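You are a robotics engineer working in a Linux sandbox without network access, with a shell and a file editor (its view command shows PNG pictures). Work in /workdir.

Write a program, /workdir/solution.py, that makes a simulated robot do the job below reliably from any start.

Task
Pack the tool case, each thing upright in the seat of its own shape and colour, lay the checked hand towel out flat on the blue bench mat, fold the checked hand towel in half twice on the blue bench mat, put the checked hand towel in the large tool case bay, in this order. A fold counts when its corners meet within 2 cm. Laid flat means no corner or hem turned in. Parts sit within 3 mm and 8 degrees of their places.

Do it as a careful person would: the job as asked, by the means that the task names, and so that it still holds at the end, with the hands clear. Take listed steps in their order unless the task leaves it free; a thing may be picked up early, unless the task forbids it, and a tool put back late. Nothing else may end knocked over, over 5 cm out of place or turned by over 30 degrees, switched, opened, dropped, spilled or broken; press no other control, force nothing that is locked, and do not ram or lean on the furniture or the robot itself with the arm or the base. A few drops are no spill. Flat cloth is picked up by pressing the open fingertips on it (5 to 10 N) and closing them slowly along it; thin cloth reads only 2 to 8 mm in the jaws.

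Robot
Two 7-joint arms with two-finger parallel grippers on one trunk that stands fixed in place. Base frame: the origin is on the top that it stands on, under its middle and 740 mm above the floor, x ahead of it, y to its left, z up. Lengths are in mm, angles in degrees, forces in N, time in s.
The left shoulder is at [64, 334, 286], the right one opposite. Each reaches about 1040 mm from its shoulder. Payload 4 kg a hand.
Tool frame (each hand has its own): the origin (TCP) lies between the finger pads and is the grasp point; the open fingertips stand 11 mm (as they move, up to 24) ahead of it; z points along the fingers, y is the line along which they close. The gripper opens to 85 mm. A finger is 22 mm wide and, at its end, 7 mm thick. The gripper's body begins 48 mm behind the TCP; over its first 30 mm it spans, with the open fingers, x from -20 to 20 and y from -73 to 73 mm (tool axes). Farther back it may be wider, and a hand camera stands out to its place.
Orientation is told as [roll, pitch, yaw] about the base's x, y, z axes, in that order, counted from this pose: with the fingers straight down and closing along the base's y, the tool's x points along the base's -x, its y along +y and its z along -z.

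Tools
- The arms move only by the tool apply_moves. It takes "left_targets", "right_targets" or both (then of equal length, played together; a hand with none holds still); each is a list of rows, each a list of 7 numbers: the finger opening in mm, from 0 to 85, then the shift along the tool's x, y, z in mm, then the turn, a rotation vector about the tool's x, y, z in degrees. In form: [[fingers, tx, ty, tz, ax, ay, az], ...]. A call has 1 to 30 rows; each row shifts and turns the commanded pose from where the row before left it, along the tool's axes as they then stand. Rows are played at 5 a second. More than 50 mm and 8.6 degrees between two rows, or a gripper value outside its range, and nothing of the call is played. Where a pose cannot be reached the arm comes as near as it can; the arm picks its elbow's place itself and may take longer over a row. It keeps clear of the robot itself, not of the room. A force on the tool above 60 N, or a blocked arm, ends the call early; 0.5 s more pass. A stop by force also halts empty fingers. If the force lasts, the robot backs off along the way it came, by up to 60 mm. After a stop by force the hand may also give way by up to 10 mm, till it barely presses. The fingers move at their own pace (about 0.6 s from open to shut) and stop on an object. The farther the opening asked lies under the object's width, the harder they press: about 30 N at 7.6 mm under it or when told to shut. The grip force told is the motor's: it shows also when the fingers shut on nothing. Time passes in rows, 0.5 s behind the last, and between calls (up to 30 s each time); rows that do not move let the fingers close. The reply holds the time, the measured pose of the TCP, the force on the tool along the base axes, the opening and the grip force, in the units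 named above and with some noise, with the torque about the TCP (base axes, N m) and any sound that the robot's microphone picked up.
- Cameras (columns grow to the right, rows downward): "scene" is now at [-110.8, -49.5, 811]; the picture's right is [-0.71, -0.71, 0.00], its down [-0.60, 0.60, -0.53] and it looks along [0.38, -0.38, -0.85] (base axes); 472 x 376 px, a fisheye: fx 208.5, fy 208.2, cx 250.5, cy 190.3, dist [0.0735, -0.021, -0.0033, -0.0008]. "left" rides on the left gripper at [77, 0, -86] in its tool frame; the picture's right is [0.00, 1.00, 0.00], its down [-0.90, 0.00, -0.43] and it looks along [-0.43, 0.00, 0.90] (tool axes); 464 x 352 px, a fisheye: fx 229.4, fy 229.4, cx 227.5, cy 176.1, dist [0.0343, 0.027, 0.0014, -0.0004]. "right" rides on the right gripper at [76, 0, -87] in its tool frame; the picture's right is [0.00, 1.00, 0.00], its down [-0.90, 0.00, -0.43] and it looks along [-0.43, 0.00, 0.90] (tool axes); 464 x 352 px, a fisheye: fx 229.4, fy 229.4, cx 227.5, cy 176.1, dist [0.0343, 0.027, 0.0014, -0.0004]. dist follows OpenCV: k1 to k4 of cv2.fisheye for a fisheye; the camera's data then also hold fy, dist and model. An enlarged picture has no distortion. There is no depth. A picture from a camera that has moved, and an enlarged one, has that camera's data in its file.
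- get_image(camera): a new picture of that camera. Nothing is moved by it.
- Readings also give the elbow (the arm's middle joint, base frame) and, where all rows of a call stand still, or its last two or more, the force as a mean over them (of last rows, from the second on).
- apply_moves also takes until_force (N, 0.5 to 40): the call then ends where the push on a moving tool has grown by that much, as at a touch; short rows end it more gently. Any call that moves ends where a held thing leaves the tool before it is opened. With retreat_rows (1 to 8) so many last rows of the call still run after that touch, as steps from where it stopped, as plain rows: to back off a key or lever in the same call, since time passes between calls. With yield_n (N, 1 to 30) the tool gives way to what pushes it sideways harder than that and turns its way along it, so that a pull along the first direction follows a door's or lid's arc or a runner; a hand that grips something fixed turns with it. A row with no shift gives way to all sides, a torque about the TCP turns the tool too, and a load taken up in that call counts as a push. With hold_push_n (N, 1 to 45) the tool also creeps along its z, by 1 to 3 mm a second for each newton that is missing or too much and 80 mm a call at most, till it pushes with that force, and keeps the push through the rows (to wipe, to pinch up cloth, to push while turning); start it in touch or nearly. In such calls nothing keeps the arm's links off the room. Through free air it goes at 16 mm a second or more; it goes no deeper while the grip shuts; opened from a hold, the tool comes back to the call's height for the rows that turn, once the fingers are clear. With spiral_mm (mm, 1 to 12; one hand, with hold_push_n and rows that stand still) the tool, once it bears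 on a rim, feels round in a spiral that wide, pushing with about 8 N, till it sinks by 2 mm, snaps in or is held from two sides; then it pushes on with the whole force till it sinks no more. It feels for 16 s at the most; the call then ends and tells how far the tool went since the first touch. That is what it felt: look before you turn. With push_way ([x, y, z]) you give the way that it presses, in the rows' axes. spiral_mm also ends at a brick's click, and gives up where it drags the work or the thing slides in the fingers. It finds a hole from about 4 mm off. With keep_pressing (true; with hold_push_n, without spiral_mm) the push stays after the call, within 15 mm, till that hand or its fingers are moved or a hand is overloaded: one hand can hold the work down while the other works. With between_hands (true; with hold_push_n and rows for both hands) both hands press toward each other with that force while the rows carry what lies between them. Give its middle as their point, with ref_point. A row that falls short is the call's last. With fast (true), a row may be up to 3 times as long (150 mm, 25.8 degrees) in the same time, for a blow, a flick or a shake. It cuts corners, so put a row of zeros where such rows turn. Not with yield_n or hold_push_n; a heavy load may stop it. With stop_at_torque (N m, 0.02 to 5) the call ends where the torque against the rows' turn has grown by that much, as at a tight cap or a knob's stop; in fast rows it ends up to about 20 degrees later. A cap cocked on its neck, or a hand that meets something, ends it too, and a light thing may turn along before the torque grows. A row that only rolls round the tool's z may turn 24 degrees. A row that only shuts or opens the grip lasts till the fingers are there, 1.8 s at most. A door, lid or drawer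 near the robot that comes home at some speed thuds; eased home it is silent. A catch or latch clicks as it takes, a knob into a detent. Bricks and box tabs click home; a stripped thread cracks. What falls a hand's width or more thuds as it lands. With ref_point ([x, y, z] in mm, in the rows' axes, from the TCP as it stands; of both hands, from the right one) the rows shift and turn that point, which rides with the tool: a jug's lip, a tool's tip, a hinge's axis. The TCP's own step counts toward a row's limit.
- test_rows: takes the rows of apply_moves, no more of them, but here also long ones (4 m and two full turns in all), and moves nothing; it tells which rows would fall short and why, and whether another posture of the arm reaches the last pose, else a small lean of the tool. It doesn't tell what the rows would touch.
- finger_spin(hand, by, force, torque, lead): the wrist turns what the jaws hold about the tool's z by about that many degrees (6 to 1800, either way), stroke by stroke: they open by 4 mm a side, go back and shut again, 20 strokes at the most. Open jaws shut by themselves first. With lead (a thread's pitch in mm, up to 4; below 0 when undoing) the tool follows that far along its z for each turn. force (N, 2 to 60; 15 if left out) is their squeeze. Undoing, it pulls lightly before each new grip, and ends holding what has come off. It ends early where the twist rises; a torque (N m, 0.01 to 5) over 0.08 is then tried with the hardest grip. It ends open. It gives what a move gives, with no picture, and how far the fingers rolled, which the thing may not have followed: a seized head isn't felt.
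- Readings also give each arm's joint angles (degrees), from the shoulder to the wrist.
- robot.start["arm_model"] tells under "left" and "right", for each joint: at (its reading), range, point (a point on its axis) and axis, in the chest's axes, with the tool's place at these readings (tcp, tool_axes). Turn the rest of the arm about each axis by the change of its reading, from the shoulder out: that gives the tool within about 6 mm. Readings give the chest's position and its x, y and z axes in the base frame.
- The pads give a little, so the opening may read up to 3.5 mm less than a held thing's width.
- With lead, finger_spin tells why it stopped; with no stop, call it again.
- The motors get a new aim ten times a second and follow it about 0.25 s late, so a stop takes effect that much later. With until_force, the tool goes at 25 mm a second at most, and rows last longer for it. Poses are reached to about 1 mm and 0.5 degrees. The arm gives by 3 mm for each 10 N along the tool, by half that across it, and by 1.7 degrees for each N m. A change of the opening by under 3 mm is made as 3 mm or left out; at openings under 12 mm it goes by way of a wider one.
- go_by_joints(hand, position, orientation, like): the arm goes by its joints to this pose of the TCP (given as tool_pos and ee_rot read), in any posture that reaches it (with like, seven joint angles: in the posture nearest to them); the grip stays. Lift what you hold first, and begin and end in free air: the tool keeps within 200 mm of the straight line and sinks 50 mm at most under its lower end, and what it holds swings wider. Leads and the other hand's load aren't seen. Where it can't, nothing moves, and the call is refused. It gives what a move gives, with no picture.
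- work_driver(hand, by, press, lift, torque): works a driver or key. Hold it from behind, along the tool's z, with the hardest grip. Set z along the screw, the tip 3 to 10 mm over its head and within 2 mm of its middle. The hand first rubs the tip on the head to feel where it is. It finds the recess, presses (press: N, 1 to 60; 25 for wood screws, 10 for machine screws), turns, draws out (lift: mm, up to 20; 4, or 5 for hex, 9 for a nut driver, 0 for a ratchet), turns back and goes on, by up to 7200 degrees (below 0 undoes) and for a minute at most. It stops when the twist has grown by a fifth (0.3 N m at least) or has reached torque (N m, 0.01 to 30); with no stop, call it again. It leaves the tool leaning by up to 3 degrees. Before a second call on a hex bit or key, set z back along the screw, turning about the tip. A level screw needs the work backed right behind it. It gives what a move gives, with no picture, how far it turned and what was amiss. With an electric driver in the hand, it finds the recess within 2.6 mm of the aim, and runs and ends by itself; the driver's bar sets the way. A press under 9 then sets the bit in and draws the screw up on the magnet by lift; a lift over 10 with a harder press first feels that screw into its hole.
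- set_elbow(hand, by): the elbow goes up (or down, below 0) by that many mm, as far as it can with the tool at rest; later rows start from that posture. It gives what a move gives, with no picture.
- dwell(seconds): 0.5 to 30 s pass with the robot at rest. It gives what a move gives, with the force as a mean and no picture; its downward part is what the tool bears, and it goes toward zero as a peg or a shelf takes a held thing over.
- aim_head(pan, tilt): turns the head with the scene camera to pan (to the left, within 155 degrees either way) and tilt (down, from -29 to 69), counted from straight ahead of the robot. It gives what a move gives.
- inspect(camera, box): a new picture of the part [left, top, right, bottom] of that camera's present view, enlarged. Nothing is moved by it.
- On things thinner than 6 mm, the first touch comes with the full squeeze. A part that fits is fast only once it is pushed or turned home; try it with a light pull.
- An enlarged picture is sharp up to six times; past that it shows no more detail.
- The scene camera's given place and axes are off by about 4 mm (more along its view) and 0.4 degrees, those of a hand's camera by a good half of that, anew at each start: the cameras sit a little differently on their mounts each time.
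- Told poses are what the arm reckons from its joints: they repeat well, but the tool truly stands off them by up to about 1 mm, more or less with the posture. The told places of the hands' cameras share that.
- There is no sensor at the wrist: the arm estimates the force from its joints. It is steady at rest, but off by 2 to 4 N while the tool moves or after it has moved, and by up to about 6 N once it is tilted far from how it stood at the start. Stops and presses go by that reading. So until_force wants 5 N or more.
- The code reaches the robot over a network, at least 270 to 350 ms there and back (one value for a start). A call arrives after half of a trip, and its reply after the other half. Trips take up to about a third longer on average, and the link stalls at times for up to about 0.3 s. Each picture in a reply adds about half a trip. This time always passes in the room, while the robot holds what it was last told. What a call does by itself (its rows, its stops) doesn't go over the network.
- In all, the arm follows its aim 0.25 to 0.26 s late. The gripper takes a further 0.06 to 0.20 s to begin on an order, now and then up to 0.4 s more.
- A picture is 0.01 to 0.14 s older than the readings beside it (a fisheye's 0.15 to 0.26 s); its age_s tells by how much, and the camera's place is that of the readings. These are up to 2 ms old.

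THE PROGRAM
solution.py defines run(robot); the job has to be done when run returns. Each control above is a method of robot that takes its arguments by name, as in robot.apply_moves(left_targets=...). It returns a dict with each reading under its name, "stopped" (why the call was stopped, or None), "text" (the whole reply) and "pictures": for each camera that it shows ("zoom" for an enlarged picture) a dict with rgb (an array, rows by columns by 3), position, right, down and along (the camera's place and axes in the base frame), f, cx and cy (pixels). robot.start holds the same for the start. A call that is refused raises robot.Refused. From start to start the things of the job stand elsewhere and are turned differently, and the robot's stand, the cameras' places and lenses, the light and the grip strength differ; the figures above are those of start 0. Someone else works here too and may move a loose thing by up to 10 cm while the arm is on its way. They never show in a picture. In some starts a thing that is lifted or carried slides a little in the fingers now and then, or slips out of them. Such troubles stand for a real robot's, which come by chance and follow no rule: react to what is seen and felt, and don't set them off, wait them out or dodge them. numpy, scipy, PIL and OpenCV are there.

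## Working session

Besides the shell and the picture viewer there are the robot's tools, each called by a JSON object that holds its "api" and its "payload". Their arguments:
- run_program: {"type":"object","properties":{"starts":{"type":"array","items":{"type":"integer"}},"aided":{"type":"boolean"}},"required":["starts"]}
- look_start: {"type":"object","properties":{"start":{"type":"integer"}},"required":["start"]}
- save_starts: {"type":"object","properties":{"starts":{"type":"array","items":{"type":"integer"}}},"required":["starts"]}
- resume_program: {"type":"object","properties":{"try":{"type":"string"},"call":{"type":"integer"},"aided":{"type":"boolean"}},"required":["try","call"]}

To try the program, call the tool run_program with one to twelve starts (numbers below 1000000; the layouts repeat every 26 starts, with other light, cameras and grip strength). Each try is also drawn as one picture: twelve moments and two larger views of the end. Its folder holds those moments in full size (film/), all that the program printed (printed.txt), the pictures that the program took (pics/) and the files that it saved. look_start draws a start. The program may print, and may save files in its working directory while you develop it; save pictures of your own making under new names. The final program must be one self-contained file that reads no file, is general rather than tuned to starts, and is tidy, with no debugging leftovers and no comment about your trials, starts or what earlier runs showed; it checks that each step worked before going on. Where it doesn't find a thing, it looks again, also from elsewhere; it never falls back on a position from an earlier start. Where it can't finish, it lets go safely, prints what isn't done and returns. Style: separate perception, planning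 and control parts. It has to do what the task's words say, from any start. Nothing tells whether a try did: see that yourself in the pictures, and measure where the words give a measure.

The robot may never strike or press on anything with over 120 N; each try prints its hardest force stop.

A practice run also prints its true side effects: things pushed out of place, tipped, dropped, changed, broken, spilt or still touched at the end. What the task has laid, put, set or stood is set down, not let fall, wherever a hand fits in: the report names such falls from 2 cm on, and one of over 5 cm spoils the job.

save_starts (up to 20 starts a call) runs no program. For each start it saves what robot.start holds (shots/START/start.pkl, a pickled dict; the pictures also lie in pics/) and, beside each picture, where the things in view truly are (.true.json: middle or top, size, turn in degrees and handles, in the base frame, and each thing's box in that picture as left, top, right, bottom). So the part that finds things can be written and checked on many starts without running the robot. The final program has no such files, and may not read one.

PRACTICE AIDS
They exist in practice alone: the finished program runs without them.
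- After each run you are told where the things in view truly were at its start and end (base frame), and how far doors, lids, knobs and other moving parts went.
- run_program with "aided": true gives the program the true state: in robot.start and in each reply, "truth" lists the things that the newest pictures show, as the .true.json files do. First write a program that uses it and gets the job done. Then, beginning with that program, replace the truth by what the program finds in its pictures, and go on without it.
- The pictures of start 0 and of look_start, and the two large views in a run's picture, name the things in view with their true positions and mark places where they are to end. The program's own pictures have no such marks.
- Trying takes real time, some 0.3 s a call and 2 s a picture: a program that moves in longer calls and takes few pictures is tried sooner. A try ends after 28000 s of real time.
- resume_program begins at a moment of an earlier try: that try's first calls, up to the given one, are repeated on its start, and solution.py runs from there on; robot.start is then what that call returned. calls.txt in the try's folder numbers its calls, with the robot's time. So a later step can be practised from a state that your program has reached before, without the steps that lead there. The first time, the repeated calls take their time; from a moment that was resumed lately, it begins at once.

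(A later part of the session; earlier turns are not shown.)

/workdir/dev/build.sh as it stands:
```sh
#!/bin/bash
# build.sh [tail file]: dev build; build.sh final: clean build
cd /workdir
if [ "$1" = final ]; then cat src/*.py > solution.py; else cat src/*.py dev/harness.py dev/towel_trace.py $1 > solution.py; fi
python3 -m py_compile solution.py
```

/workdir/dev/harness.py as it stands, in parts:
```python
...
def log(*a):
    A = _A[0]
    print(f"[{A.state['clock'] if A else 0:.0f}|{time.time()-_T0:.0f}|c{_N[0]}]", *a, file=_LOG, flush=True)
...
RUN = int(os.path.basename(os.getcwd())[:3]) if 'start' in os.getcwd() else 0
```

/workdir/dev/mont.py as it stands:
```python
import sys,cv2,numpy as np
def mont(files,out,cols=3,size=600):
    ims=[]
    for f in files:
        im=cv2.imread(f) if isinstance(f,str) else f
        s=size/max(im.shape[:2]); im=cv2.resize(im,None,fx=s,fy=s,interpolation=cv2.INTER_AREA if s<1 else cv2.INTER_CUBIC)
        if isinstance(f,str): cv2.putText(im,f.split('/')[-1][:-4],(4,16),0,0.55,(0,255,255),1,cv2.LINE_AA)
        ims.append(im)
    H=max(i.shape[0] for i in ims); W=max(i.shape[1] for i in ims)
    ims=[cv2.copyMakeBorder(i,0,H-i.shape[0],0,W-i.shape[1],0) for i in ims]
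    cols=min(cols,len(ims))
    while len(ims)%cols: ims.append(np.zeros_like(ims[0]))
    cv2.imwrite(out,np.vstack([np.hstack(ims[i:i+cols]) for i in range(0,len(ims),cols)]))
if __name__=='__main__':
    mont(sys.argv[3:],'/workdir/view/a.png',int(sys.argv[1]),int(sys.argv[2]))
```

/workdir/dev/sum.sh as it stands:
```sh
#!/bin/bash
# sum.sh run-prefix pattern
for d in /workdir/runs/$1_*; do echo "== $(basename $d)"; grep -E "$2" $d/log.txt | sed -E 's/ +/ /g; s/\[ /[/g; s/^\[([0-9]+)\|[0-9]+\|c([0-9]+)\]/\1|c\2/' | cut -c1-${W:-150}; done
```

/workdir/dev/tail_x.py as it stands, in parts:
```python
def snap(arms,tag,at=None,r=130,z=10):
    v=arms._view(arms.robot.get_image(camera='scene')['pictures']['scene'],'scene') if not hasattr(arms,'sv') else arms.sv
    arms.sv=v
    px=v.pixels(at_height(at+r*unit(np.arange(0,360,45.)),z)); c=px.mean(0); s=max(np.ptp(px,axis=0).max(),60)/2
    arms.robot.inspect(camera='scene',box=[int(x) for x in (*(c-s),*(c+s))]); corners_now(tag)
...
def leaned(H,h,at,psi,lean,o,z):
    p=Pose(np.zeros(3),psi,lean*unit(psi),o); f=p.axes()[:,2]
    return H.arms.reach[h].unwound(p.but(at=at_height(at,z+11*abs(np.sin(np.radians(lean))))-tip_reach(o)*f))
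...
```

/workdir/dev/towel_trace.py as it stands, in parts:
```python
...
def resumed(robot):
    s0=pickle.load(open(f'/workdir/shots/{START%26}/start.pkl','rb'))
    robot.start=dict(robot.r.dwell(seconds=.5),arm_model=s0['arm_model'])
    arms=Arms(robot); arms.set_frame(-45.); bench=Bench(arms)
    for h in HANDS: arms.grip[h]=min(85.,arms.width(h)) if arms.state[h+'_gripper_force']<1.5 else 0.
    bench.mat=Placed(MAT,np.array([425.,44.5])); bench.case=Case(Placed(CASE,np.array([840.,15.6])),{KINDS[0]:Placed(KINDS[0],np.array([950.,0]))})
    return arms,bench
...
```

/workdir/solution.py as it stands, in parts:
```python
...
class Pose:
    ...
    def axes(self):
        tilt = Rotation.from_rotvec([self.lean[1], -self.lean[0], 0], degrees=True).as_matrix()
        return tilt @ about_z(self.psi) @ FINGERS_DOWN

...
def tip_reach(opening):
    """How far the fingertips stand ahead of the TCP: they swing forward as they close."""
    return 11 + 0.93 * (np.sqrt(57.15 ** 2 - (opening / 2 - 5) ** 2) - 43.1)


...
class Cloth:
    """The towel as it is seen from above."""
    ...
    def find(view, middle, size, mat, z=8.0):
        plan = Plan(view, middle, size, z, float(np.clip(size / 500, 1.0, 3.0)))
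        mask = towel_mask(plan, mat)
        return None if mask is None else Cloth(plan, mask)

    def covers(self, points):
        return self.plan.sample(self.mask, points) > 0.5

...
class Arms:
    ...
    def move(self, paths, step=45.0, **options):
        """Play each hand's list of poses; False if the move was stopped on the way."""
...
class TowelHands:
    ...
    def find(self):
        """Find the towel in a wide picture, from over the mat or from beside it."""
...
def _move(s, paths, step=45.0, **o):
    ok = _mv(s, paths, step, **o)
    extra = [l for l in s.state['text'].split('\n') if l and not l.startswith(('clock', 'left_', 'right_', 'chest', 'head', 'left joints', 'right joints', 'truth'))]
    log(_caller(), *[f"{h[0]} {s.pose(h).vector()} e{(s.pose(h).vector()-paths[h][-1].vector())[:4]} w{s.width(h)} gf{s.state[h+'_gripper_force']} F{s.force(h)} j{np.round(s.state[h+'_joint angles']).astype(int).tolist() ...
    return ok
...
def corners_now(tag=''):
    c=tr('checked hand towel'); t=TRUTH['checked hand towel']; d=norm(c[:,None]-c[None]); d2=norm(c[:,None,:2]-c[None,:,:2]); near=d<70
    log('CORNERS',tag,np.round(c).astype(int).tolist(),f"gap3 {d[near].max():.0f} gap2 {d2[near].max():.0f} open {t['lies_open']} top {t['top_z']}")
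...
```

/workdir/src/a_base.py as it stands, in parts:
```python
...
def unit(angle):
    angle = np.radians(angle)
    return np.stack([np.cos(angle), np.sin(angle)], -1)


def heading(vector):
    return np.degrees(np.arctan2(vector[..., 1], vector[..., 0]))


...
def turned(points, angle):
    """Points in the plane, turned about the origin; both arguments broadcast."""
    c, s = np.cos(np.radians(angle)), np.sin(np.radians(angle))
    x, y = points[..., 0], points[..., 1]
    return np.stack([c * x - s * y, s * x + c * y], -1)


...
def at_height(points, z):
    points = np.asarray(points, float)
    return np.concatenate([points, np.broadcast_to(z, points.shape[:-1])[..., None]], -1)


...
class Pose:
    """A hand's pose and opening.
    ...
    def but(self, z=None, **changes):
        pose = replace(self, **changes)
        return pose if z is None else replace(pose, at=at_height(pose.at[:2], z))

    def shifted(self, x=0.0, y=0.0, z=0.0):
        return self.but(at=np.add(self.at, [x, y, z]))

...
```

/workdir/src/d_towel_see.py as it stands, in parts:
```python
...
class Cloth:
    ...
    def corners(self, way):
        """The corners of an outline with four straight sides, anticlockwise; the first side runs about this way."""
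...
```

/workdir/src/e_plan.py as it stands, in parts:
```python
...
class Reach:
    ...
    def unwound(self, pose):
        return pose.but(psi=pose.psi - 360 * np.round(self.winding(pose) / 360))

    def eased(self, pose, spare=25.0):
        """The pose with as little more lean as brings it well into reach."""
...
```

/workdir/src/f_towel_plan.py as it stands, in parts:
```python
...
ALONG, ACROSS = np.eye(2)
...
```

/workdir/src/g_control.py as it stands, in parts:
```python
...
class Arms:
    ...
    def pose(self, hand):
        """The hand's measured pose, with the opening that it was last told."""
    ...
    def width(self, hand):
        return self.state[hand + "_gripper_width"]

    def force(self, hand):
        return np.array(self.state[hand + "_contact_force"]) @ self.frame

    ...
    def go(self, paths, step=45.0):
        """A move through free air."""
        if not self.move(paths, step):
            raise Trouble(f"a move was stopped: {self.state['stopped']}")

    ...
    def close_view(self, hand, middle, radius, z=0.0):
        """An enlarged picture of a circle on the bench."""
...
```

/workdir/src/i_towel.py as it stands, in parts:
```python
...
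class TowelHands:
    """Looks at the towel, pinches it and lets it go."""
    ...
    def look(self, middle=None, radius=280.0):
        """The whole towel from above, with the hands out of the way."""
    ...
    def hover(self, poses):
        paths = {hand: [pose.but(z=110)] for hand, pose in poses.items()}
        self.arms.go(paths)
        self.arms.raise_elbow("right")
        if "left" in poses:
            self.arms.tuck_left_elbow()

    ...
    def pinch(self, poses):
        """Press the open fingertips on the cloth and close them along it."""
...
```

```bash
cd /workdir && cat src/h_pack.py
```

```text
# =============================================================================
# The job: finding the way round the bench, and packing the case
# =============================================================================

class Bench:
    """What has been seen on the bench. The right hand works at the case."""

    def __init__(self, arms):
        self.arms = arms
        self.mat = self.case = None

    def find_mat(self):
        for pan in (None, -45, 0, -90, 45, 90):
            if pan is not None:
                self.arms.robot.aim_head(pan=pan, tilt=55)
            view = self.arms.wide_view("scene")
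            mat = find_large(view, MAT, (0, 0), 2000)
            if mat:
                mat = fit_thing(view, mat, 10.0, 4.0)
                yaw = mat.yaw + (180 if mat.at @ unit(mat.yaw) < 0 else 0)
                self.arms.set_frame(yaw)
                self.mat = replace(mat, at=turned(mat.at, -yaw), yaw=0.0)
                return
        raise Trouble("the blue mat is not to be seen")

    def park(self, hand):
        """Draw a hand back, high up before its shoulder."""
        arms, reach = self.arms, self.arms.reach[hand]
        spot = at_height(reach.shoulder[:2] + (260, 20 if hand == "left" else -30), 330)
        if norm(arms.pose(hand).at - spot) > 10:
            arms.go({hand: over(arms.pose(hand), reach.unwound(Pose(spot, 180.0, grip=arms.grip[hand])), 100)})
        arms.raise_elbow(hand)

    def go_to_look(self, spot, z, psi=180.0, hand="right"):
        """Bring the hand's camera to look down on a spot; False if it can't get there."""
        arms, reach = self.arms, self.arms.reach[hand]
        pose = reach.eased(reach.unwound(Pose(at_height(spot, z), psi, grip=arms.grip[hand])))
        path = over(arms.pose(hand), pose)
        if not arms.can({hand: path}):
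            return False
        arms.go({hand: path})
        arms.raise_elbow(hand)
        return True

    def find_case(self):
        """Find the case and its seats; seeing them from all sides also shows how the camera sits."""
        arms = self.arms
        for offset in ((300, -75), (450, -75), (300, 75), (0, -200)):
            if not self.go_to_look(self.mat.outward(offset), 330, 270):
                continue
            view = arms.wide_view("right")
            body = find_large(view, CASE, view.position[:2], 1000)
            seats = find_seats(view, body) if body else {}
            if len(seats) >= 3:
                break
        else:
            raise Trouble("the tool case is not to be seen")
        overview, middle = view, np.mean([seat.at for seat in seats.values()], 0)
        seats.update(find_seats(arms.close_view("right", middle, 160, CASE_FLOOR), body))
        sights = []
        for offset, z, psi in (((0, 0), 150, 270), ((-25, 60), 110, 190), ((-25, -60), 110, 170), ((0, 0), 150, 90)):
            if self.go_to_look(middle + offset, z, psi):
                view = arms.close_view("right", middle + offset, z, CASE_FLOOR)
                sights.append((view, {kind: fit_seat(view, seat, 6.0) for kind, seat in seats.items()
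                                      if shows_seat(view, seat)}))
        error, middles = mount_error(sights)
        arms.camera_error["right"] = error
        overview = overview.corrected(error)
        self.mat = fit_thing(overview, self.mat, 15.0, 2.5)
        self.case = Case(fit_thing(overview, body, 15.0, 4.0),
                         {kind: replace(seats[kind], at=at) for kind, at in middles.items()})

    def find_case_again(self):
        """Look where the case has got to."""
        case = self.case
        if not self.go_to_look(case.body.at - (110, 40), 330, 270):
            raise Trouble("the case is out of reach")
        view = self.arms.wide_view("right")
        body = find_large(view, CASE, case.body.at, 700)
        if not body:
            raise Trouble("the case is not to be seen")
        body = fit_thing(view, body, 15.0, 4.0)
        case.body = replace(body, yaw=case.body.yaw + wrap(body.yaw - case.body.yaw, 180))
        seats = [seat for kind, seat in find_seats(view, body).items()
                 if kind in case.layout and norm(seat.at - case.seat(kind).at) < 15]
        if seats:
            case.follow(seats)

    def foot_at(self, point):
        if self.case.body.beyond(point) < 0:
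            return CASE_FLOOR
        return MAT.height if self.mat.beyond(point) < 0 else 0.0


class Packer:
    """Packs the parts into their seats, one by one, and checks each."""

    def __init__(self, bench):
        self.bench, self.arms, self.reach = bench, bench.arms, bench.arms.reach["right"]
        self.loose, self.packed = {}, set()

    def run(self):
        wanted = [kind for kind in KINDS if kind in self.bench.case.layout]
        tries = dict.fromkeys(wanted, 0)
        self.search(wanted)
        while True:
            left = [kind for kind in wanted if kind not in self.packed and tries[kind] < 7]
            if not left:
                return [kind for kind in KINDS if kind not in self.packed]
            kind = min(left, key=lambda kind: self.awkwardness(kind) + 2 * tries[kind])
            tries[kind] += 1
            try:
                self.pack(kind)
            except Trouble as trouble:
                print(f"{kind.name}: {trouble}")
                self.let_go()

    # ---- looking for parts

    def search_spots(self):
        """Lines of spots along the bench, from the case toward the robot."""
        mat, case = self.bench.mat, self.bench.case.body
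        far = mat.inward(case.at)[0] + CASE.length / 2 - 70
        spots = [mat.outward([x, y]) for y in (-MAT.width / 2 - 65, -70, 90)
                 for x in np.arange(far, -MAT.length / 2, -165)]
        return [spot for spot in spots if spot[0] > self.reach.shoulder[0] + 100]

    def search(self, kinds, near=None):
        """Look along the bench, or outward from a place, till these parts are found."""
        for kind in kinds:
            self.loose.pop(kind, None)
        spots = self.search_spots()
        if near is not None:
            spots = [near] + sorted(spots, key=lambda spot: norm(spot - near))
        for spot in spots:
            if all(kind in self.loose and self.loose[kind].score > 0.55 for kind in kinds):
                return
            if self.bench.go_to_look(spot, 200):
                self.note_parts(self.arms.close_view("right", spot, 140), kinds, spot, 340)

    def note_parts(self, view, kinds, spot, size):
        def ruled_out(part):
            seat = self.bench.case.seat(part.kind)
            taken = [other for other in self.things_but(part.kind) if other.kind.hue is not None
                     or other.kind in self.packed or other.score > part.score]
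            return norm(part.at - seat.at) < 12 or any(other.beyond(part.at) < 5 for other in taken)

        for kind in sorted(kinds, key=lambda kind: kind.hue is None):
            part = find_part(view, kind, spot, size, self.bench.foot_at, ruled_out)
            if part and (kind not in self.loose or part.score > self.loose[kind].score):
                self.loose[kind] = part

    # ---- choosing what to do

    def things_but(self, kind):
        case = self.bench.case
        parts = [*self.loose.values(), *map(case.seat, self.packed)]
        return [part for part in parts if part.kind is not kind] + case.walls()

    def awkwardness(self, kind):
        """Low parts go first, so that the fingers pass over them later; hemmed-in ones wait."""
        if kind not in self.loose:
            return 30.0
        ways = grips(self.loose[kind], self.things_but(kind), self.reach)
        return 0.7 * KINDS.index(kind) + (ways[0].cost if ways else 25.0)

    def resting_place(self, kind):
        """A free spot on the mat, where a part can be gripped anew."""
        things = self.things_but(kind)
        return max((Placed(kind, self.bench.mat.outward([x, y]), 0.0, MAT.height) for x in (150, 60) for y in (-40, 40)),
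                   key=lambda spot: min(70.0, *(thing.beyond(spot.at) for thing in things)))

    def plan(self, part):
        """The best transfer that the arm can make: to the seat, or else to the mat for a new grip."""
        things = self.things_but(part.kind)
        ways = grips(part, things, self.reach)
        found = transfers(ways, self.bench.case.seat(part.kind), things, self.reach, True)[:8]
        found += [replace(way, cost=way.cost + 3)
                  for way in transfers(ways, self.resting_place(part.kind), things, self.reach, False)[:14]]
        for transfer in sorted(found, key=lambda way: way.cost):
            grip = transfer.grip.pose
            path = over(self.arms.pose("right"), grip.backed(85)) + [grip] + carry_path(transfer, things)
            if self.arms.can({"right": path + [transfer.pose()]}):
                return transfer
        raise Trouble("no grip is in reach")

    # ---- doing it

    def pack(self, kind):
        if kind not in self.loose:
            self.search([kind])
        self.arms.raise_elbow("right")
        transfer = self.approach(kind)
        self.take(transfer)
        if not transfer.seated:
            self.lower(transfer)
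            return self.release(transfer)
        aimed = self.aim_at_seat(transfer)
        if aimed and self.insert(aimed):
            self.release(aimed)
            return self.check(aimed)
        self.put_by(transfer)
        self.bench.find_case_again()
        raise Trouble("it didn't go into its seat")

    def approach(self, kind):
        """Stand over the part, and make sure that it is still where it was."""
        for _ in range(5):
            if kind not in self.loose:
                raise Trouble("it is not to be seen")
            part = self.loose[kind]
            transfer = self.plan(part)
            self.arms.go({"right": over(self.arms.pose("right"), transfer.grip.pose.backed(85).but(grip=85))})
            view = self.arms.close_view("right", part.at, kind.length / 2 + 35, part.foot + kind.body)
            seen = find_part(view, kind, part.at, kind.length + 70, lambda at: part.foot)
            if not seen:
                self.search([kind], near=part.at)
                continue
            self.loose[kind] = seen
            turn = 0.0 if kind.round else wrap(seen.yaw - part.yaw, 180)
            if norm(seen.at - part.at) < 8 and abs(turn) < 6:
                return replace(transfer, grip=transfer.grip.moved_to(seen), turn=transfer.turn - turn)
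        raise Trouble("it doesn't stay in one place")

    def take(self, transfer):
        arms, grip = self.arms, transfer.grip
        arms.settle("right", grip.pose.shifted(z=grip.part.kind.height + 4))
        if not arms.move({"right": [grip.pose]}, 4.0, until_force=12):
            raise Trouble("the fingers came down on something")
        arms.go({"right": [grip.holding()] * 2})
        if not -6 < arms.width("right") - grip.width < 2:
            raise Trouble("the fingers did not close on it as they should")
        path = carry_path(transfer, self.things_but(grip.part.kind))
        arms.go({"right": path}, 35.0)
        self.still_holding(transfer)

    def still_holding(self, transfer):
        if self.arms.width("right") < transfer.grip.width - 7:
            raise Trouble("it slipped out")

    def aim_at_seat(self, transfer):
        """The transfer as it has to be for the seat that is now seen, or None."""
        seat = transfer.place
        view = self.arms.close_view("right", seat.at, seat.kind.length / 2 + 25, CASE_FLOOR)
        seen = fit_seat(view, seat, 6.0, 4.0)
        if seen.score < 0.35:
            return None
        self.bench.case.follow([seen])
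        turn = 0.0 if seat.kind.round else seen.yaw - seat.yaw
        return replace(transfer, place=seen, turn=transfer.turn + turn)

    def lower(self, transfer):
        """Bring the part down till it touches; tells how far above its place that was."""
        arms, pose = self.arms, transfer.pose()
        near = pose.shifted(z=RIM_TOP - CASE_FLOOR + 7)
        if norm((arms.pose("right").at - pose.at)[:2]) > 5:
            arms.go({"right": [pose.but(z=max(arms.pose("right").at[2], near.at[2]))]}, 25.0)
        arms.settle("right", near)
        self.still_holding(transfer)
        arms.move({"right": [pose.shifted(z=-1.0)]}, 1.8, until_force=7)
        self.still_holding(transfer)
        return arms.pose("right").at[2] - pose.at[2]

    def insert(self, transfer):
        """Lower the part to the floor of its seat, feeling for the way past the rim."""
        psi = transfer.pose().psi
        for shift in ((0, 0), (1.8, 0), (-1.8, 0), (0, 1.5), (0, -1.5), (3.6, 0), (-3.6, 0)):
            place = replace(transfer.place, at=transfer.place.at + turned(np.array(shift, float), psi))
            short = self.lower(replace(transfer, place=place))
            if not 6 < short < 12:
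                return short < 3
            self.arms.go({"right": [self.arms.pose("right").shifted(z=6)]})
        return False

    def release(self, transfer):
        opened = self.arms.pose("right").but(grip=transfer.grip.width + 6)
        self.arms.go({"right": [opened, opened, opened.shifted(z=45)]}, 15.0)
        self.loose[transfer.place.kind] = transfer.place

    def put_by(self, transfer):
        """Stand the part that is held on the mat."""
        spot = self.resting_place(transfer.place.kind)
        aside = replace(transfer, place=replace(spot, yaw=transfer.place.yaw), seated=False)
        high = transfer.pose().at[2] + 55
        self.arms.go({"right": [self.arms.pose("right").but(z=high), aside.pose().but(z=high),
                                aside.pose().shifted(z=25)]}, 30.0)
        self.lower(aside)
        self.release(aside)

    def check(self, transfer):
        place, kind = transfer.place, transfer.place.kind
        self.arms.go({"right": [transfer.pose().backed(85).but(grip=85)]})
        view = self.arms.close_view("right", place.at, kind.length / 2 + 25, place.foot + kind.body)
        seen = fit_thing(view, place, 8.0, 10.0, RIM_TOP)
        if seen.score < 0.3 or norm(seen.at - place.at) > 3.5 or abs(seen.yaw - place.yaw) > 6:
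            self.loose[kind] = replace(seen, foot=CASE_FLOOR + 3)
            raise Trouble("it doesn't sit in its seat")
        del self.loose[kind]
        self.packed.add(kind)

    def let_go(self):
        pose = self.arms.pose("right")
        opened = pose.but(grip=min(85.0, self.arms.width("right") + 10))
        self.arms.move({"right": [opened, opened.but(z=max(pose.at[2], 110))]}, 25.0)
        self.arms.move({"right": [self.arms.pose("right").but(grip=85)]})
```

```bash
cd /workdir && cat > dev/x1.py <<'E'
def dev(robot):
    arms,bench=resumed(robot); H=TowelHands(bench); k=RUN%2; h='right'
    c=H.look(np.array([425.,120]),210); q=c.corners(ALONG); log(q); t=unit(heading(q[1]-q[0])); w=turned(t,90); ps=heading(w)+180
    a=q[0]+(39,17)[k]*t+12*w
    R=leaned(H,h,a,ps,0,40,8); R=arms.reach[h].eased(R,8); H.hover({h:R}); H.pinch({h:R}); log('PINCHED',arms.width(h)); R=arms.pose(h)
    L=arms.reach['left'].unwound(Pose(at_height(q[0]+90*w-70*t,60),90.,45*t,60)); arms.go({'left':[L.but(z=200),L]})
    for z,b in ((40,0),(70,15),(110,50)):
        arms.go({h:[R.shifted(*(b*t),z)]},12.); arms.close_view('left',q[0]+70*w+20*t,95,40); snap(arms,f'lift{z}',q[0]+70*w+40*t,110,30)
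E
cat dev/xfold.py dev/x1.py > dev/tail_x.py && dev/build.sh dev/tail_x.py
```

```text
(no output)
```

{"api": "resume_program", "payload": {"try": "034_start2", "call": 125, "aided": true}}

```text
start 2: the program ran to its end; ended at 241 s after 27 calls; force stops 0; side effects: kit towel is still touched; picture: runs/045_start2/film.png
truly, at the start (base frame, mm): solder reel middle [227.0, -470.0, 15.0], turned -146.0 degrees; signal finder middle [272.0, -550.0, 17.0], turned 72.0 degrees; flux tin middle [182.0, -400.0, 11.0], turned -103.0 degrees; aerial splitter middle [335.0, -629.0, 14.0], turned -76.0 degrees; fuse carton middle [445.0, -650.0, 12.0], turned -127.0 degrees; tape roll middle [431.0, -732.0, 10.0], turned -99.0 degrees; meter battery middle [526.0, -777.0, 9.0], turned -133.0 degrees; power adaptor middle [566.0, -833.0, 23.0], turned -47.0 degrees; checked hand towel middle [669.0, -272.0, 19.0], its own corners [[649.0, -323.0, 1.0], [561.0, -227.0, 2.0], [594.0, -211.0, 1.0], [771.0, -286.0, 1.0]], 21% lying open; blue bench mat top [332.0, -269.0, 3.0], turned -45.0 degrees; large tool case bay top [552.0, -530.0, 5.0], turned -45.0 degrees
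truly, at the end (base frame, mm): solder reel middle [227.0, -470.0, 15.0], turned -146.0 degrees; signal finder middle [272.0, -550.0, 17.0], turned 72.0 degrees; flux tin middle [182.0, -400.0, 11.0], turned -103.0 degrees; aerial splitter middle [335.0, -629.0, 14.0], turned -76.0 degrees; fuse carton middle [445.0, -650.0, 12.0], turned -127.0 degrees; tape roll middle [431.0, -732.0, 10.0], turned -99.0 degrees; meter battery middle [526.0, -777.0, 9.0], turned -133.0 degrees; power adaptor middle [566.0, -833.0, 23.0], turned -47.0 degrees; checked hand towel middle [383.0, -221.0, 24.0], its own corners [[564.0, -297.0, 11.0], [567.0, -297.0, 4.0], [244.0, -115.0, 18.0], [253.0, -125.0, 32.0]], 42% lying open; blue bench mat top [332.0, -269.0, 3.0], turned -45.0 degrees; large tool case bay top [552.0, -530.0, 5.0], turned -45.0 degrees; lamp starter middle [-7.0, -78.0, 17.0], turned -45.0 degrees; phone charger middle [-35.0, -191.0, 24.0], turned -30.0 degrees; fan capacitor middle [-131.0, -117.0, 25.0], turned -45.0 degrees; blue t-shirt middle [-140.0, 128.0, 22.0], its own corners (two of the hem, then the upper outer ends) [[-159.0, 76.0, 3.0], [-141.0, 135.0, 2.0], [-73.0, 108.0, 1.0], [-252.0, 179.0, 2.0]], the middle of its top edge [-133.0, 185.0, 2.0], 22% lying open
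```

{"api": "resume_program", "payload": {"try": "034_start2", "call": 125, "aided": true}}

```text
start 2: the program ran to its end; ended at 244 s after 27 calls; force stops 0; side effects: kit towel is still touched; picture: runs/046_start2/film.png
truly, at the start (base frame, mm): solder reel middle [227.0, -470.0, 15.0], turned -146.0 degrees; signal finder middle [272.0, -550.0, 17.0], turned 72.0 degrees; flux tin middle [182.0, -400.0, 11.0], turned -103.0 degrees; aerial splitter middle [335.0, -629.0, 14.0], turned -76.0 degrees; fuse carton middle [445.0, -650.0, 12.0], turned -127.0 degrees; tape roll middle [431.0, -732.0, 10.0], turned -99.0 degrees; meter battery middle [526.0, -777.0, 9.0], turned -133.0 degrees; power adaptor middle [566.0, -833.0, 23.0], turned -47.0 degrees; checked hand towel middle [669.0, -272.0, 19.0], its own corners [[649.0, -323.0, 1.0], [561.0, -227.0, 2.0], [594.0, -211.0, 1.0], [771.0, -286.0, 1.0]], 21% lying open; blue bench mat top [332.0, -269.0, 3.0], turned -45.0 degrees; large tool case bay top [552.0, -530.0, 5.0], turned -45.0 degrees
truly, at the end (base frame, mm): solder reel middle [227.0, -470.0, 15.0], turned -146.0 degrees; signal finder middle [272.0, -550.0, 17.0], turned 72.0 degrees; flux tin middle [182.0, -400.0, 11.0], turned -103.0 degrees; aerial splitter middle [335.0, -629.0, 14.0], turned -76.0 degrees; fuse carton middle [445.0, -650.0, 12.0], turned -127.0 degrees; tape roll middle [431.0, -732.0, 10.0], turned -99.0 degrees; meter battery middle [526.0, -777.0, 9.0], turned -133.0 degrees; power adaptor middle [566.0, -833.0, 23.0], turned -47.0 degrees; checked hand towel middle [385.0, -225.0, 30.0], its own corners [[564.0, -295.0, 10.0], [567.0, -296.0, 4.0], [240.0, -135.0,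 8.0], [282.0, -129.0, 41.0]], 40% lying open; blue bench mat top [332.0, -269.0, 3.0], turned -45.0 degrees; large tool case bay top [552.0, -530.0, 5.0], turned -45.0 degrees; lamp starter middle [-7.0, -78.0, 17.0], turned -45.0 degrees; phone charger middle [-35.0, -191.0, 24.0], turned -30.0 degrees; fan capacitor middle [-131.0, -117.0, 25.0], turned -45.0 degrees; blue t-shirt middle [-140.0, 128.0, 22.0], its own corners (two of the hem, then the upper outer ends) [[-159.0, 76.0, 3.0], [-141.0, 135.0, 2.0], [-73.0, 108.0, 1.0], [-252.0, 179.0, 2.0]], the middle of its top edge [-133.0, 185.0, 2.0], 22% lying open
```

```bash
cd /workdir && for r in 045 046; do W=170 dev/sum.sh $r 'CORNERS|PINCHED|Error|Trouble'; done; python3 dev/mont.py 6 300 $(ls runs/045*/pics/*zoom.png | tail -6) $(ls runs/046*/pics/*zoom.png | tail -6)
```

```text
== 045_start2
218|c10 PINCHED 12.8
231|c18 CORNERS lift40 [[610, 188, 11], [612, 190, 4], [217, 177, 7], [226, 166, 7]] gap3 14 gap2 14 open 0.49 top 57.0
236|c22 CORNERS lift70 [[609, 189, 11], [612, 190, 4], [220, 148, 4], [230, 138, 7]] gap3 14 gap2 14 open 0.47 top 90.0
240|c26 CORNERS lift110 [[609, 189, 11], [611, 191, 4], [254, 91, 18], [267, 91, 32]] gap3 19 gap2 13 open 0.42 top 128.0
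== 046_start2
222|c10 PINCHED 5.5
234|c18 CORNERS lift40 [[610, 190, 10], [612, 191, 4], [218, 169, 9], [228, 153, 6]] gap3 19 gap2 18 open 0.48 top 59.0
239|c22 CORNERS lift70 [[609, 190, 10], [611, 191, 4], [222, 144, 6], [239, 123, 11]] gap3 28 gap2 27 open 0.46 top 92.0
243|c26 CORNERS lift110 [[607, 190, 10], [610, 192, 4], [266, 74, 8], [291, 108, 40]] gap3 53 gap2 43 open 0.4 top 132.0
```

View /workdir/view/a.png

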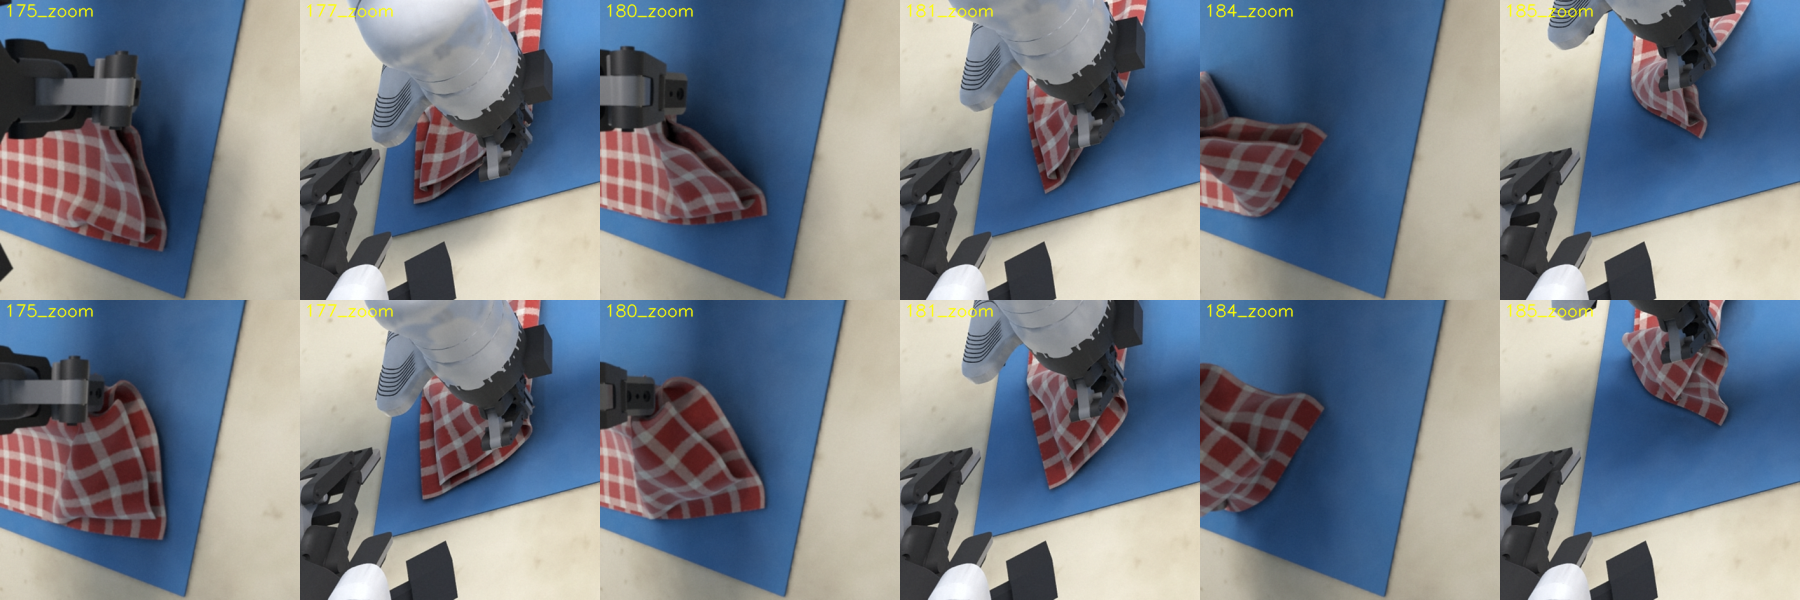

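```bash
cd /workdir && ls runs/036_start2 runs/036_start2/pics | head -40 | tr '\n' ' '; echo; for r in 035 036 037 038; do W=130 dev/sum.sh $r 'CORNERS|PINCHED|Error|Trouble|scoop'; done; sed -n 1,40p dev/xlib.py | cut -c1-200 | head -5
```

```text
runs/036_start2: calls.txt film film.png log.txt pics printed.txt solution.py views  runs/036_start2/pics: 156_zoom.json 156_zoom.png 160_right.json 160_right.png 162_zoom.json 162_zoom.png 168_zoom.json 168_zoom.png 171_zoom.json 171_zoom.png 174_zoom.json 174_zoom.png 178_zoom.json 178_zoom.png 180_scene.json 180_scene.png 181_zoom.json 181_zoom.png 
== 035_start2
230|c22 CORNERS up [[555, 182, 155], [554, 192, 123], [252, 190, 10], [261, 177, 6]] gap3 34 gap2 15 open 0.4 top 155.0
== 036_start2
229|c22 CORNERS up [[552, 191, 129], [636, 196, 4], [244, 190, 10], [252, 177, 6]] gap3 16 gap2 15 open 0.46 top 142.0
== 037_start2
229|c22 CORNERS up [[541, 190, 155], [540, 196, 126], [252, 190, 9], [267, 180, 7]] gap3 30 gap2 17 open 0.39 top 155.0
== 038_start2
228|c22 CORNERS up [[551, 192, 138], [619, 194, 4], [236, 190, 10], [243, 175, 6]] gap3 16 gap2 16 open 0.47 top 142.0
import numpy as np, time, cv2, json, pickle
from scipy.spatial.transform import Rotation as Rot
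S=np.sqrt(.5)
B=np.array([[S,S,0],[-S,S,0],[0,0,1]])
R0=np.diag([-1.,1,-1])
```

```bash
cd /workdir && sed -n '/^def dev/,$p' runs/037_start2/solution.py | cut -c1-260; grep -E "dev|pinch" runs/037_start2/log.txt | cut -c1-140 | head; python3 dev/mont.py 4 400 runs/03[57]_start2/pics/1{68,71,74,78}_zoom.png
```

```text
def dev(robot):
    arms,bench=resumed(robot); H=TowelHands(bench); h='right'
    o,out,lean,f=[(40,4,0,7),(60,4,4,7),(40,4,9,10),(60,20,4,14)][RUN%4]
    at=np.array([610.,172]); body=-ALONG
    pose=edge_pose(H,h,Pinch(at,270,None,o),body,lean); H.hover({h:pose})
    c=Cloth.find(arms.close_view(h,at,60),at,150,H.bench.mat,7.); d=np.arange(-40,20,.5); on=c.covers(at+np.outer(d,body))
    pose=pose.shifted(*((d[np.argmax(on)]+o/2-out)*body))
    arms.go({h:[pose.shifted(z=20)]}); arms.move({h:[pose]},5.,until_force=10); p=arms.pose(h)
    arms.move({h:[p]*5},hold_push_n=f,keep_pressing=True); tipview(arms,h,'pressed'); p=arms.pose(h)
    arms.move({h:[p.but(grip=22)]},hold_push_n=f,keep_pressing=True); tipview(arms,h,f'g22')
    arms.move({h:[p.but(grip=0)]*3},hold_push_n=f); tipview(arms,h,'shut')
    p=arms.pose(h); arms.move({h:[p.shifted(-10,z=30)]},15.); tipview(arms,h,'lifted')
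    arms.move({h:[p.shifted(-60,z=120)]},25.); snap(arms,'up',np.array([540.,140]),130,60)
```

View /workdir/view/a.png

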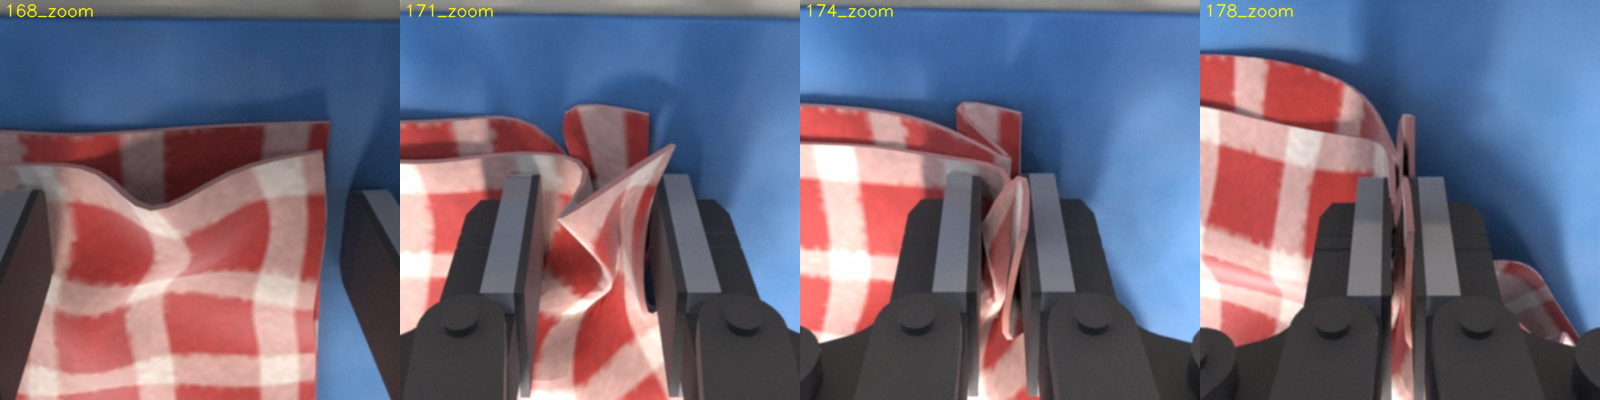

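```bash
cd /workdir && grep -n -A4 "def tipview" runs/037_start2/solution.py | cut -c1-220; cat >> dev/xfold.py <<'E'
def tipview(arms,h,tag):
    arms.robot.inspect(camera=h,box=[165,150,295,280]); log('TIP',tag,arms.width(h),arms.state[h+'_gripper_force'])
def edge_at(H,h,at,body,z=7.):
    c=Cloth.find(H.arms.close_view(h,at,60),at,150,H.bench.mat,z); d=np.arange(-40,30,.5); on=c.covers(at+np.outer(d,body)); return at+d[np.argmax(on)]*body
def scoop_pose(H,h,edge,body,psi,o,out,lean,side=0.):
    p=Pose(np.zeros(3),psi,lean*body+side*unit(psi),o); f=p.axes()[:,2]
    return H.arms.reach[h].unwound(p.but(at=at_height(edge+(o/2-out)*body,3+2+o/2*abs(np.sin(np.radians(lean)))+11*abs(np.sin(np.radians(side))))-tip_reach(o)*f))
def scoop2(H,poses,body,f=7,views=False,share=1.):
    arms=H.arms
    arms.go({h:[p.shifted(z=20)] for h,p in poses.items()})
    for h,p in poses.items(): arms.move({h:[p.shifted(z=-4)]},5.,until_force=8)
    P={h:arms.pose(h) for h in poses}
    arms.move({h:[p]*4 for h,p in P.items()},hold_push_n=f,keep_pressing=True)
    P={h:arms.pose(h) for h in poses}; o=list(P.values())[0].grip
    def at(p,g,gg=None): return p.shifted(*(share*body*(o-g)/2),tip_reach(g)-tip_reach(o)).but(grip=g if gg is None else gg)
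    if views: tipview(arms,'right','pressed')
    gs=np.arange(o-4,15,-4.)
    arms.move({h:[at(p,g) for g in gs] for h,p in P.items()},hold_push_n=f,keep_pressing=True)
    if views: tipview(arms,'right','half')
    arms.move({h:[arms.pose(h).shifted(*(share*body*3)).but(grip=0)]*3 for h,p in P.items()},hold_push_n=f)
    if views: tipview(arms,'right','shut')
    log('PINCHED',[arms.width(h) for h in poses],[arms.state[h+'_gripper_force'] for h in poses])
E
cat > dev/x1.py <<'E'
def dev(robot):
    arms,bench=resumed(robot); H=TowelHands(bench); k=RUN%3; h='right'; body=-ALONG
    o,out,lean,f,v=[(46,5,6,7,172),(46,5,10,10,172),(56,5,5,10,172)][k]
    at=np.array([612.,v]); H.hover({h:scoop_pose(H,h,at,body,90,o,out,lean)}); at=edge_at(H,h,at,body)
    scoop2(H,{h:scoop_pose(H,h,at,body,90,o,out,lean)},body,f,True); corners_now('shut')
    p=arms.pose(h); arms.move({h:[p.shifted(-10,z=30)]},15.); tipview(arms,h,'lifted')
    arms.move({h:[p.shifted(-60,z=120)]},25.); snap(arms,'up',np.array([540.,140]),130,60)
E
cat dev/xfold.py dev/x1.py > dev/tail_x.py && dev/build.sh dev/tail_x.py
```

```text
1783:def tipview(arms,h,tag,r=40):
1784-    p=arms.pose(h); arms.close_view(h,p.at[:2],r,p.at[2]-22); log('TIP',tag,'z',round(p.at[2],1),'w',arms.width(h),'gf',arms.state[h+'_gripper_force'],'F',arms.force(h),np.round(tr('checked hand towel')[:2]).astype(
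1785-def dev(robot):
1786-    arms,bench=resumed(robot); H=TowelHands(bench); h='right'
1787-    o,out,lean,f=[(40,4,0,7),(60,4,4,7),(40,4,9,10),(60,20,4,14)][RUN%4]
```

```bash
cd /workdir && python3 - <<'E'
s=open('dev/xfold.py').read()
s=s.replace("""    arms.robot.inspect(camera=h,box=[165,150,295,280]); log('TIP',tag,arms.width(h),arms.state[h+'_gripper_force'])""","""    p=arms.pose(h); arms.close_view(h,p.at[:2],40,p.at[2]-22); log('TIP',tag,'z',round(p.at[2],1),'w',arms.width(h),'gf',arms.state[h+'_gripper_force'],'F',arms.force(h))""")
open('dev/xfold.py','w').write(s)
E
cat dev/xfold.py dev/x1.py > dev/tail_x.py && dev/build.sh dev/tail_x.py
```

```text
(no output)
```

{"api": "resume_program", "payload": {"try": "034_start2", "call": 125, "aided": true}}

```text
start 2: the program ran to its end; ended at 235 s after 23 calls; force stops 0; side effects: kit towel is still touched; picture: runs/047_start2/film.png
truly, at the start (base frame, mm): solder reel middle [227.0, -470.0, 15.0], turned -146.0 degrees; signal finder middle [272.0, -550.0, 17.0], turned 72.0 degrees; flux tin middle [182.0, -400.0, 11.0], turned -103.0 degrees; aerial splitter middle [335.0, -629.0, 14.0], turned -76.0 degrees; fuse carton middle [445.0, -650.0, 12.0], turned -127.0 degrees; tape roll middle [431.0, -732.0, 10.0], turned -99.0 degrees; meter battery middle [526.0, -777.0, 9.0], turned -133.0 degrees; power adaptor middle [566.0, -833.0, 23.0], turned -47.0 degrees; checked hand towel middle [669.0, -272.0, 19.0], its own corners [[649.0, -323.0, 1.0], [561.0, -227.0, 2.0], [594.0, -211.0, 1.0], [771.0, -286.0, 1.0]], 21% lying open; blue bench mat top [332.0, -269.0, 3.0], turned -45.0 degrees; large tool case bay top [552.0, -530.0, 5.0], turned -45.0 degrees
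truly, at the end (base frame, mm): solder reel middle [227.0, -470.0, 15.0], turned -146.0 degrees; flux tin middle [182.0, -400.0, 11.0], turned -103.0 degrees; tape roll middle [431.0, -732.0, 10.0], turned -99.0 degrees; power adaptor middle [566.0, -833.0, 23.0], turned -47.0 degrees; checked hand towel middle [384.0, -201.0, 37.0], its own corners [[505.0, -232.0, 139.0], [505.0, -229.0, 125.0], [301.0, -33.0, 11.0], [295.0, -48.0, 6.0]], 40% lying open; blue bench mat top [332.0, -269.0, 3.0], turned -45.0 degrees; large tool case bay top [552.0, -530.0, 5.0], turned -45.0 degrees; tool case middle [605.0, -583.0, 18.0], turned -45.0 degrees
```

{"api": "resume_program", "payload": {"try": "034_start2", "call": 125, "aided": true}}

```text
start 2: the program ran to its end; ended at 234 s after 23 calls; force stops 0; side effects: kit towel is still touched; picture: runs/048_start2/film.png
truly, at the start (base frame, mm): solder reel middle [227.0, -470.0, 15.0], turned -146.0 degrees; signal finder middle [272.0, -550.0, 17.0], turned 72.0 degrees; flux tin middle [182.0, -400.0, 11.0], turned -103.0 degrees; aerial splitter middle [335.0, -629.0, 14.0], turned -76.0 degrees; fuse carton middle [445.0, -650.0, 12.0], turned -127.0 degrees; tape roll middle [431.0, -732.0, 10.0], turned -99.0 degrees; meter battery middle [526.0, -777.0, 9.0], turned -133.0 degrees; power adaptor middle [566.0, -833.0, 23.0], turned -47.0 degrees; checked hand towel middle [669.0, -272.0, 19.0], its own corners [[649.0, -323.0, 1.0], [561.0, -227.0, 2.0], [594.0, -211.0, 1.0], [771.0, -286.0, 1.0]], 21% lying open; blue bench mat top [332.0, -269.0, 3.0], turned -45.0 degrees; large tool case bay top [552.0, -530.0, 5.0], turned -45.0 degrees
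truly, at the end (base frame, mm): solder reel middle [227.0, -470.0, 15.0], turned -146.0 degrees; flux tin middle [182.0, -400.0, 11.0], turned -103.0 degrees; tape roll middle [431.0, -732.0, 10.0], turned -99.0 degrees; power adaptor middle [566.0, -833.0, 23.0], turned -47.0 degrees; checked hand towel middle [385.0, -202.0, 38.0], its own corners [[504.0, -241.0, 149.0], [511.0, -233.0, 122.0], [301.0, -33.0, 10.0], [296.0, -48.0, 6.0]], 40% lying open; blue bench mat top [332.0, -269.0, 3.0], turned -45.0 degrees; large tool case bay top [552.0, -530.0, 5.0], turned -45.0 degrees; tool case middle [605.0, -583.0, 18.0], turned -45.0 degrees
```

{"api": "resume_program", "payload": {"try": "034_start2", "call": 125, "aided": true}}

```text
start 2: the program ran to its end; ended at 235 s after 23 calls; force stops 0; side effects: kit towel is still touched; picture: runs/049_start2/film.png
truly, at the start (base frame, mm): solder reel middle [227.0, -470.0, 15.0], turned -146.0 degrees; signal finder middle [272.0, -550.0, 17.0], turned 72.0 degrees; flux tin middle [182.0, -400.0, 11.0], turned -103.0 degrees; aerial splitter middle [335.0, -629.0, 14.0], turned -76.0 degrees; fuse carton middle [445.0, -650.0, 12.0], turned -127.0 degrees; tape roll middle [431.0, -732.0, 10.0], turned -99.0 degrees; meter battery middle [526.0, -777.0, 9.0], turned -133.0 degrees; power adaptor middle [566.0, -833.0, 23.0], turned -47.0 degrees; checked hand towel middle [669.0, -272.0, 19.0], its own corners [[649.0, -323.0, 1.0], [561.0, -227.0, 2.0], [594.0, -211.0, 1.0], [771.0, -286.0, 1.0]], 21% lying open; blue bench mat top [332.0, -269.0, 3.0], turned -45.0 degrees; large tool case bay top [552.0, -530.0, 5.0], turned -45.0 degrees
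truly, at the end (base frame, mm): solder reel middle [227.0, -470.0, 15.0], turned -146.0 degrees; flux tin middle [182.0, -400.0, 11.0], turned -103.0 degrees; tape roll middle [431.0, -732.0, 10.0], turned -99.0 degrees; power adaptor middle [566.0, -833.0, 23.0], turned -47.0 degrees; checked hand towel middle [390.0, -204.0, 24.0], its own corners [[511.0, -245.0, 153.0], [570.0, -283.0, 4.0], [301.0, -33.0, 10.0], [295.0, -48.0, 6.0]], 43% lying open; blue bench mat top [332.0, -269.0, 3.0], turned -45.0 degrees; large tool case bay top [552.0, -530.0, 5.0], turned -45.0 degrees; tool case middle [605.0, -583.0, 18.0], turned -45.0 degrees
```

```bash
cd /workdir && for r in 047 048 049; do W=150 dev/sum.sh $r 'CORNERS|TIP|Error|Trouble'; done; python3 dev/mont.py 5 300 $(for r in 047 048 049; do ls runs/$r*/pics/*zoom.png | tail -5; done)
```

```text
== 047_start2
219|c10 TIP pressed z 23.3 w 57.5 gf 3.4 F [1.9 -3.3 9.1]
224|c13 TIP half z 28.2 w 14.8 gf 2.0 F [3. -3. 8.9]
227|c16 TIP shut z 28.5 w 7.5 gf 9.6 F [3.7 -1.8 9.6]
227|c16 CORNERS shut [[582, 193, 19], [581, 195, 5], [236, 190, 10], [243, 175, 6]] gap3 16 gap2 16 open 0.48 top 34.0
231|c19 TIP lifted z 52.8 w 3.5 gf 22.5 F [1.6 -0.9 -1.4]
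234|c22 CORNERS up [[521, 193, 139], [519, 195, 125], [236, 190, 11], [243, 175, 6]] gap3 17 gap2 16 open 0.4 top 154.0
== 048_start2
219|c10 TIP pressed z 26.2 w 47.5 gf 1.7 F [0.6 -3.6 6.3]
224|c13 TIP half z 28.4 w 17.5 gf 0.7 F [2.5 -0.6 6. ]
227|c16 TIP shut z 28.8 w 6.5 gf 1.8 F [-0.6 -0.1 8.3]
227|c16 CORNERS shut [[585, 187, 29], [595, 195, 4], [236, 190, 10], [243, 175, 6]] gap3 28 gap2 16 open 0.48 top 31.0
231|c19 TIP lifted z 53.8 w 3.2 gf 23.0 F [0.7 -1.7 -1.5]
233|c22 CORNERS up [[527, 186, 149], [526, 197, 122], [236, 190, 10], [243, 175, 6]] gap3 29 gap2 16 open 0.4 top 150.0
== 049_start2
219|c10 TIP pressed z 27.2 w 48.8 gf 3.0 F [2.3 -1.3 8.8]
224|c13 TIP half z 28.6 w 18.5 gf 0.7 F [1.1 -2.6 9. ]
228|c16 TIP shut z 28.8 w 12.0 gf 21.3 F [2.6 -2.9 9.4]
228|c16 CORNERS shut [[595, 189, 32], [593, 197, 3], [236, 190, 10], [243, 175, 6]] gap3 30 gap2 16 open 0.47 top 32.0
231|c19 TIP lifted z 53.2 w 12.0 gf 21.8 F [-0.2 -1.6 -1.9]
234|c22 CORNERS up [[535, 188, 153], [603, 203, 4], [236, 190, 10], [243, 175, 6]] gap3 17 gap2 16 open 0.43 top 153.0
```

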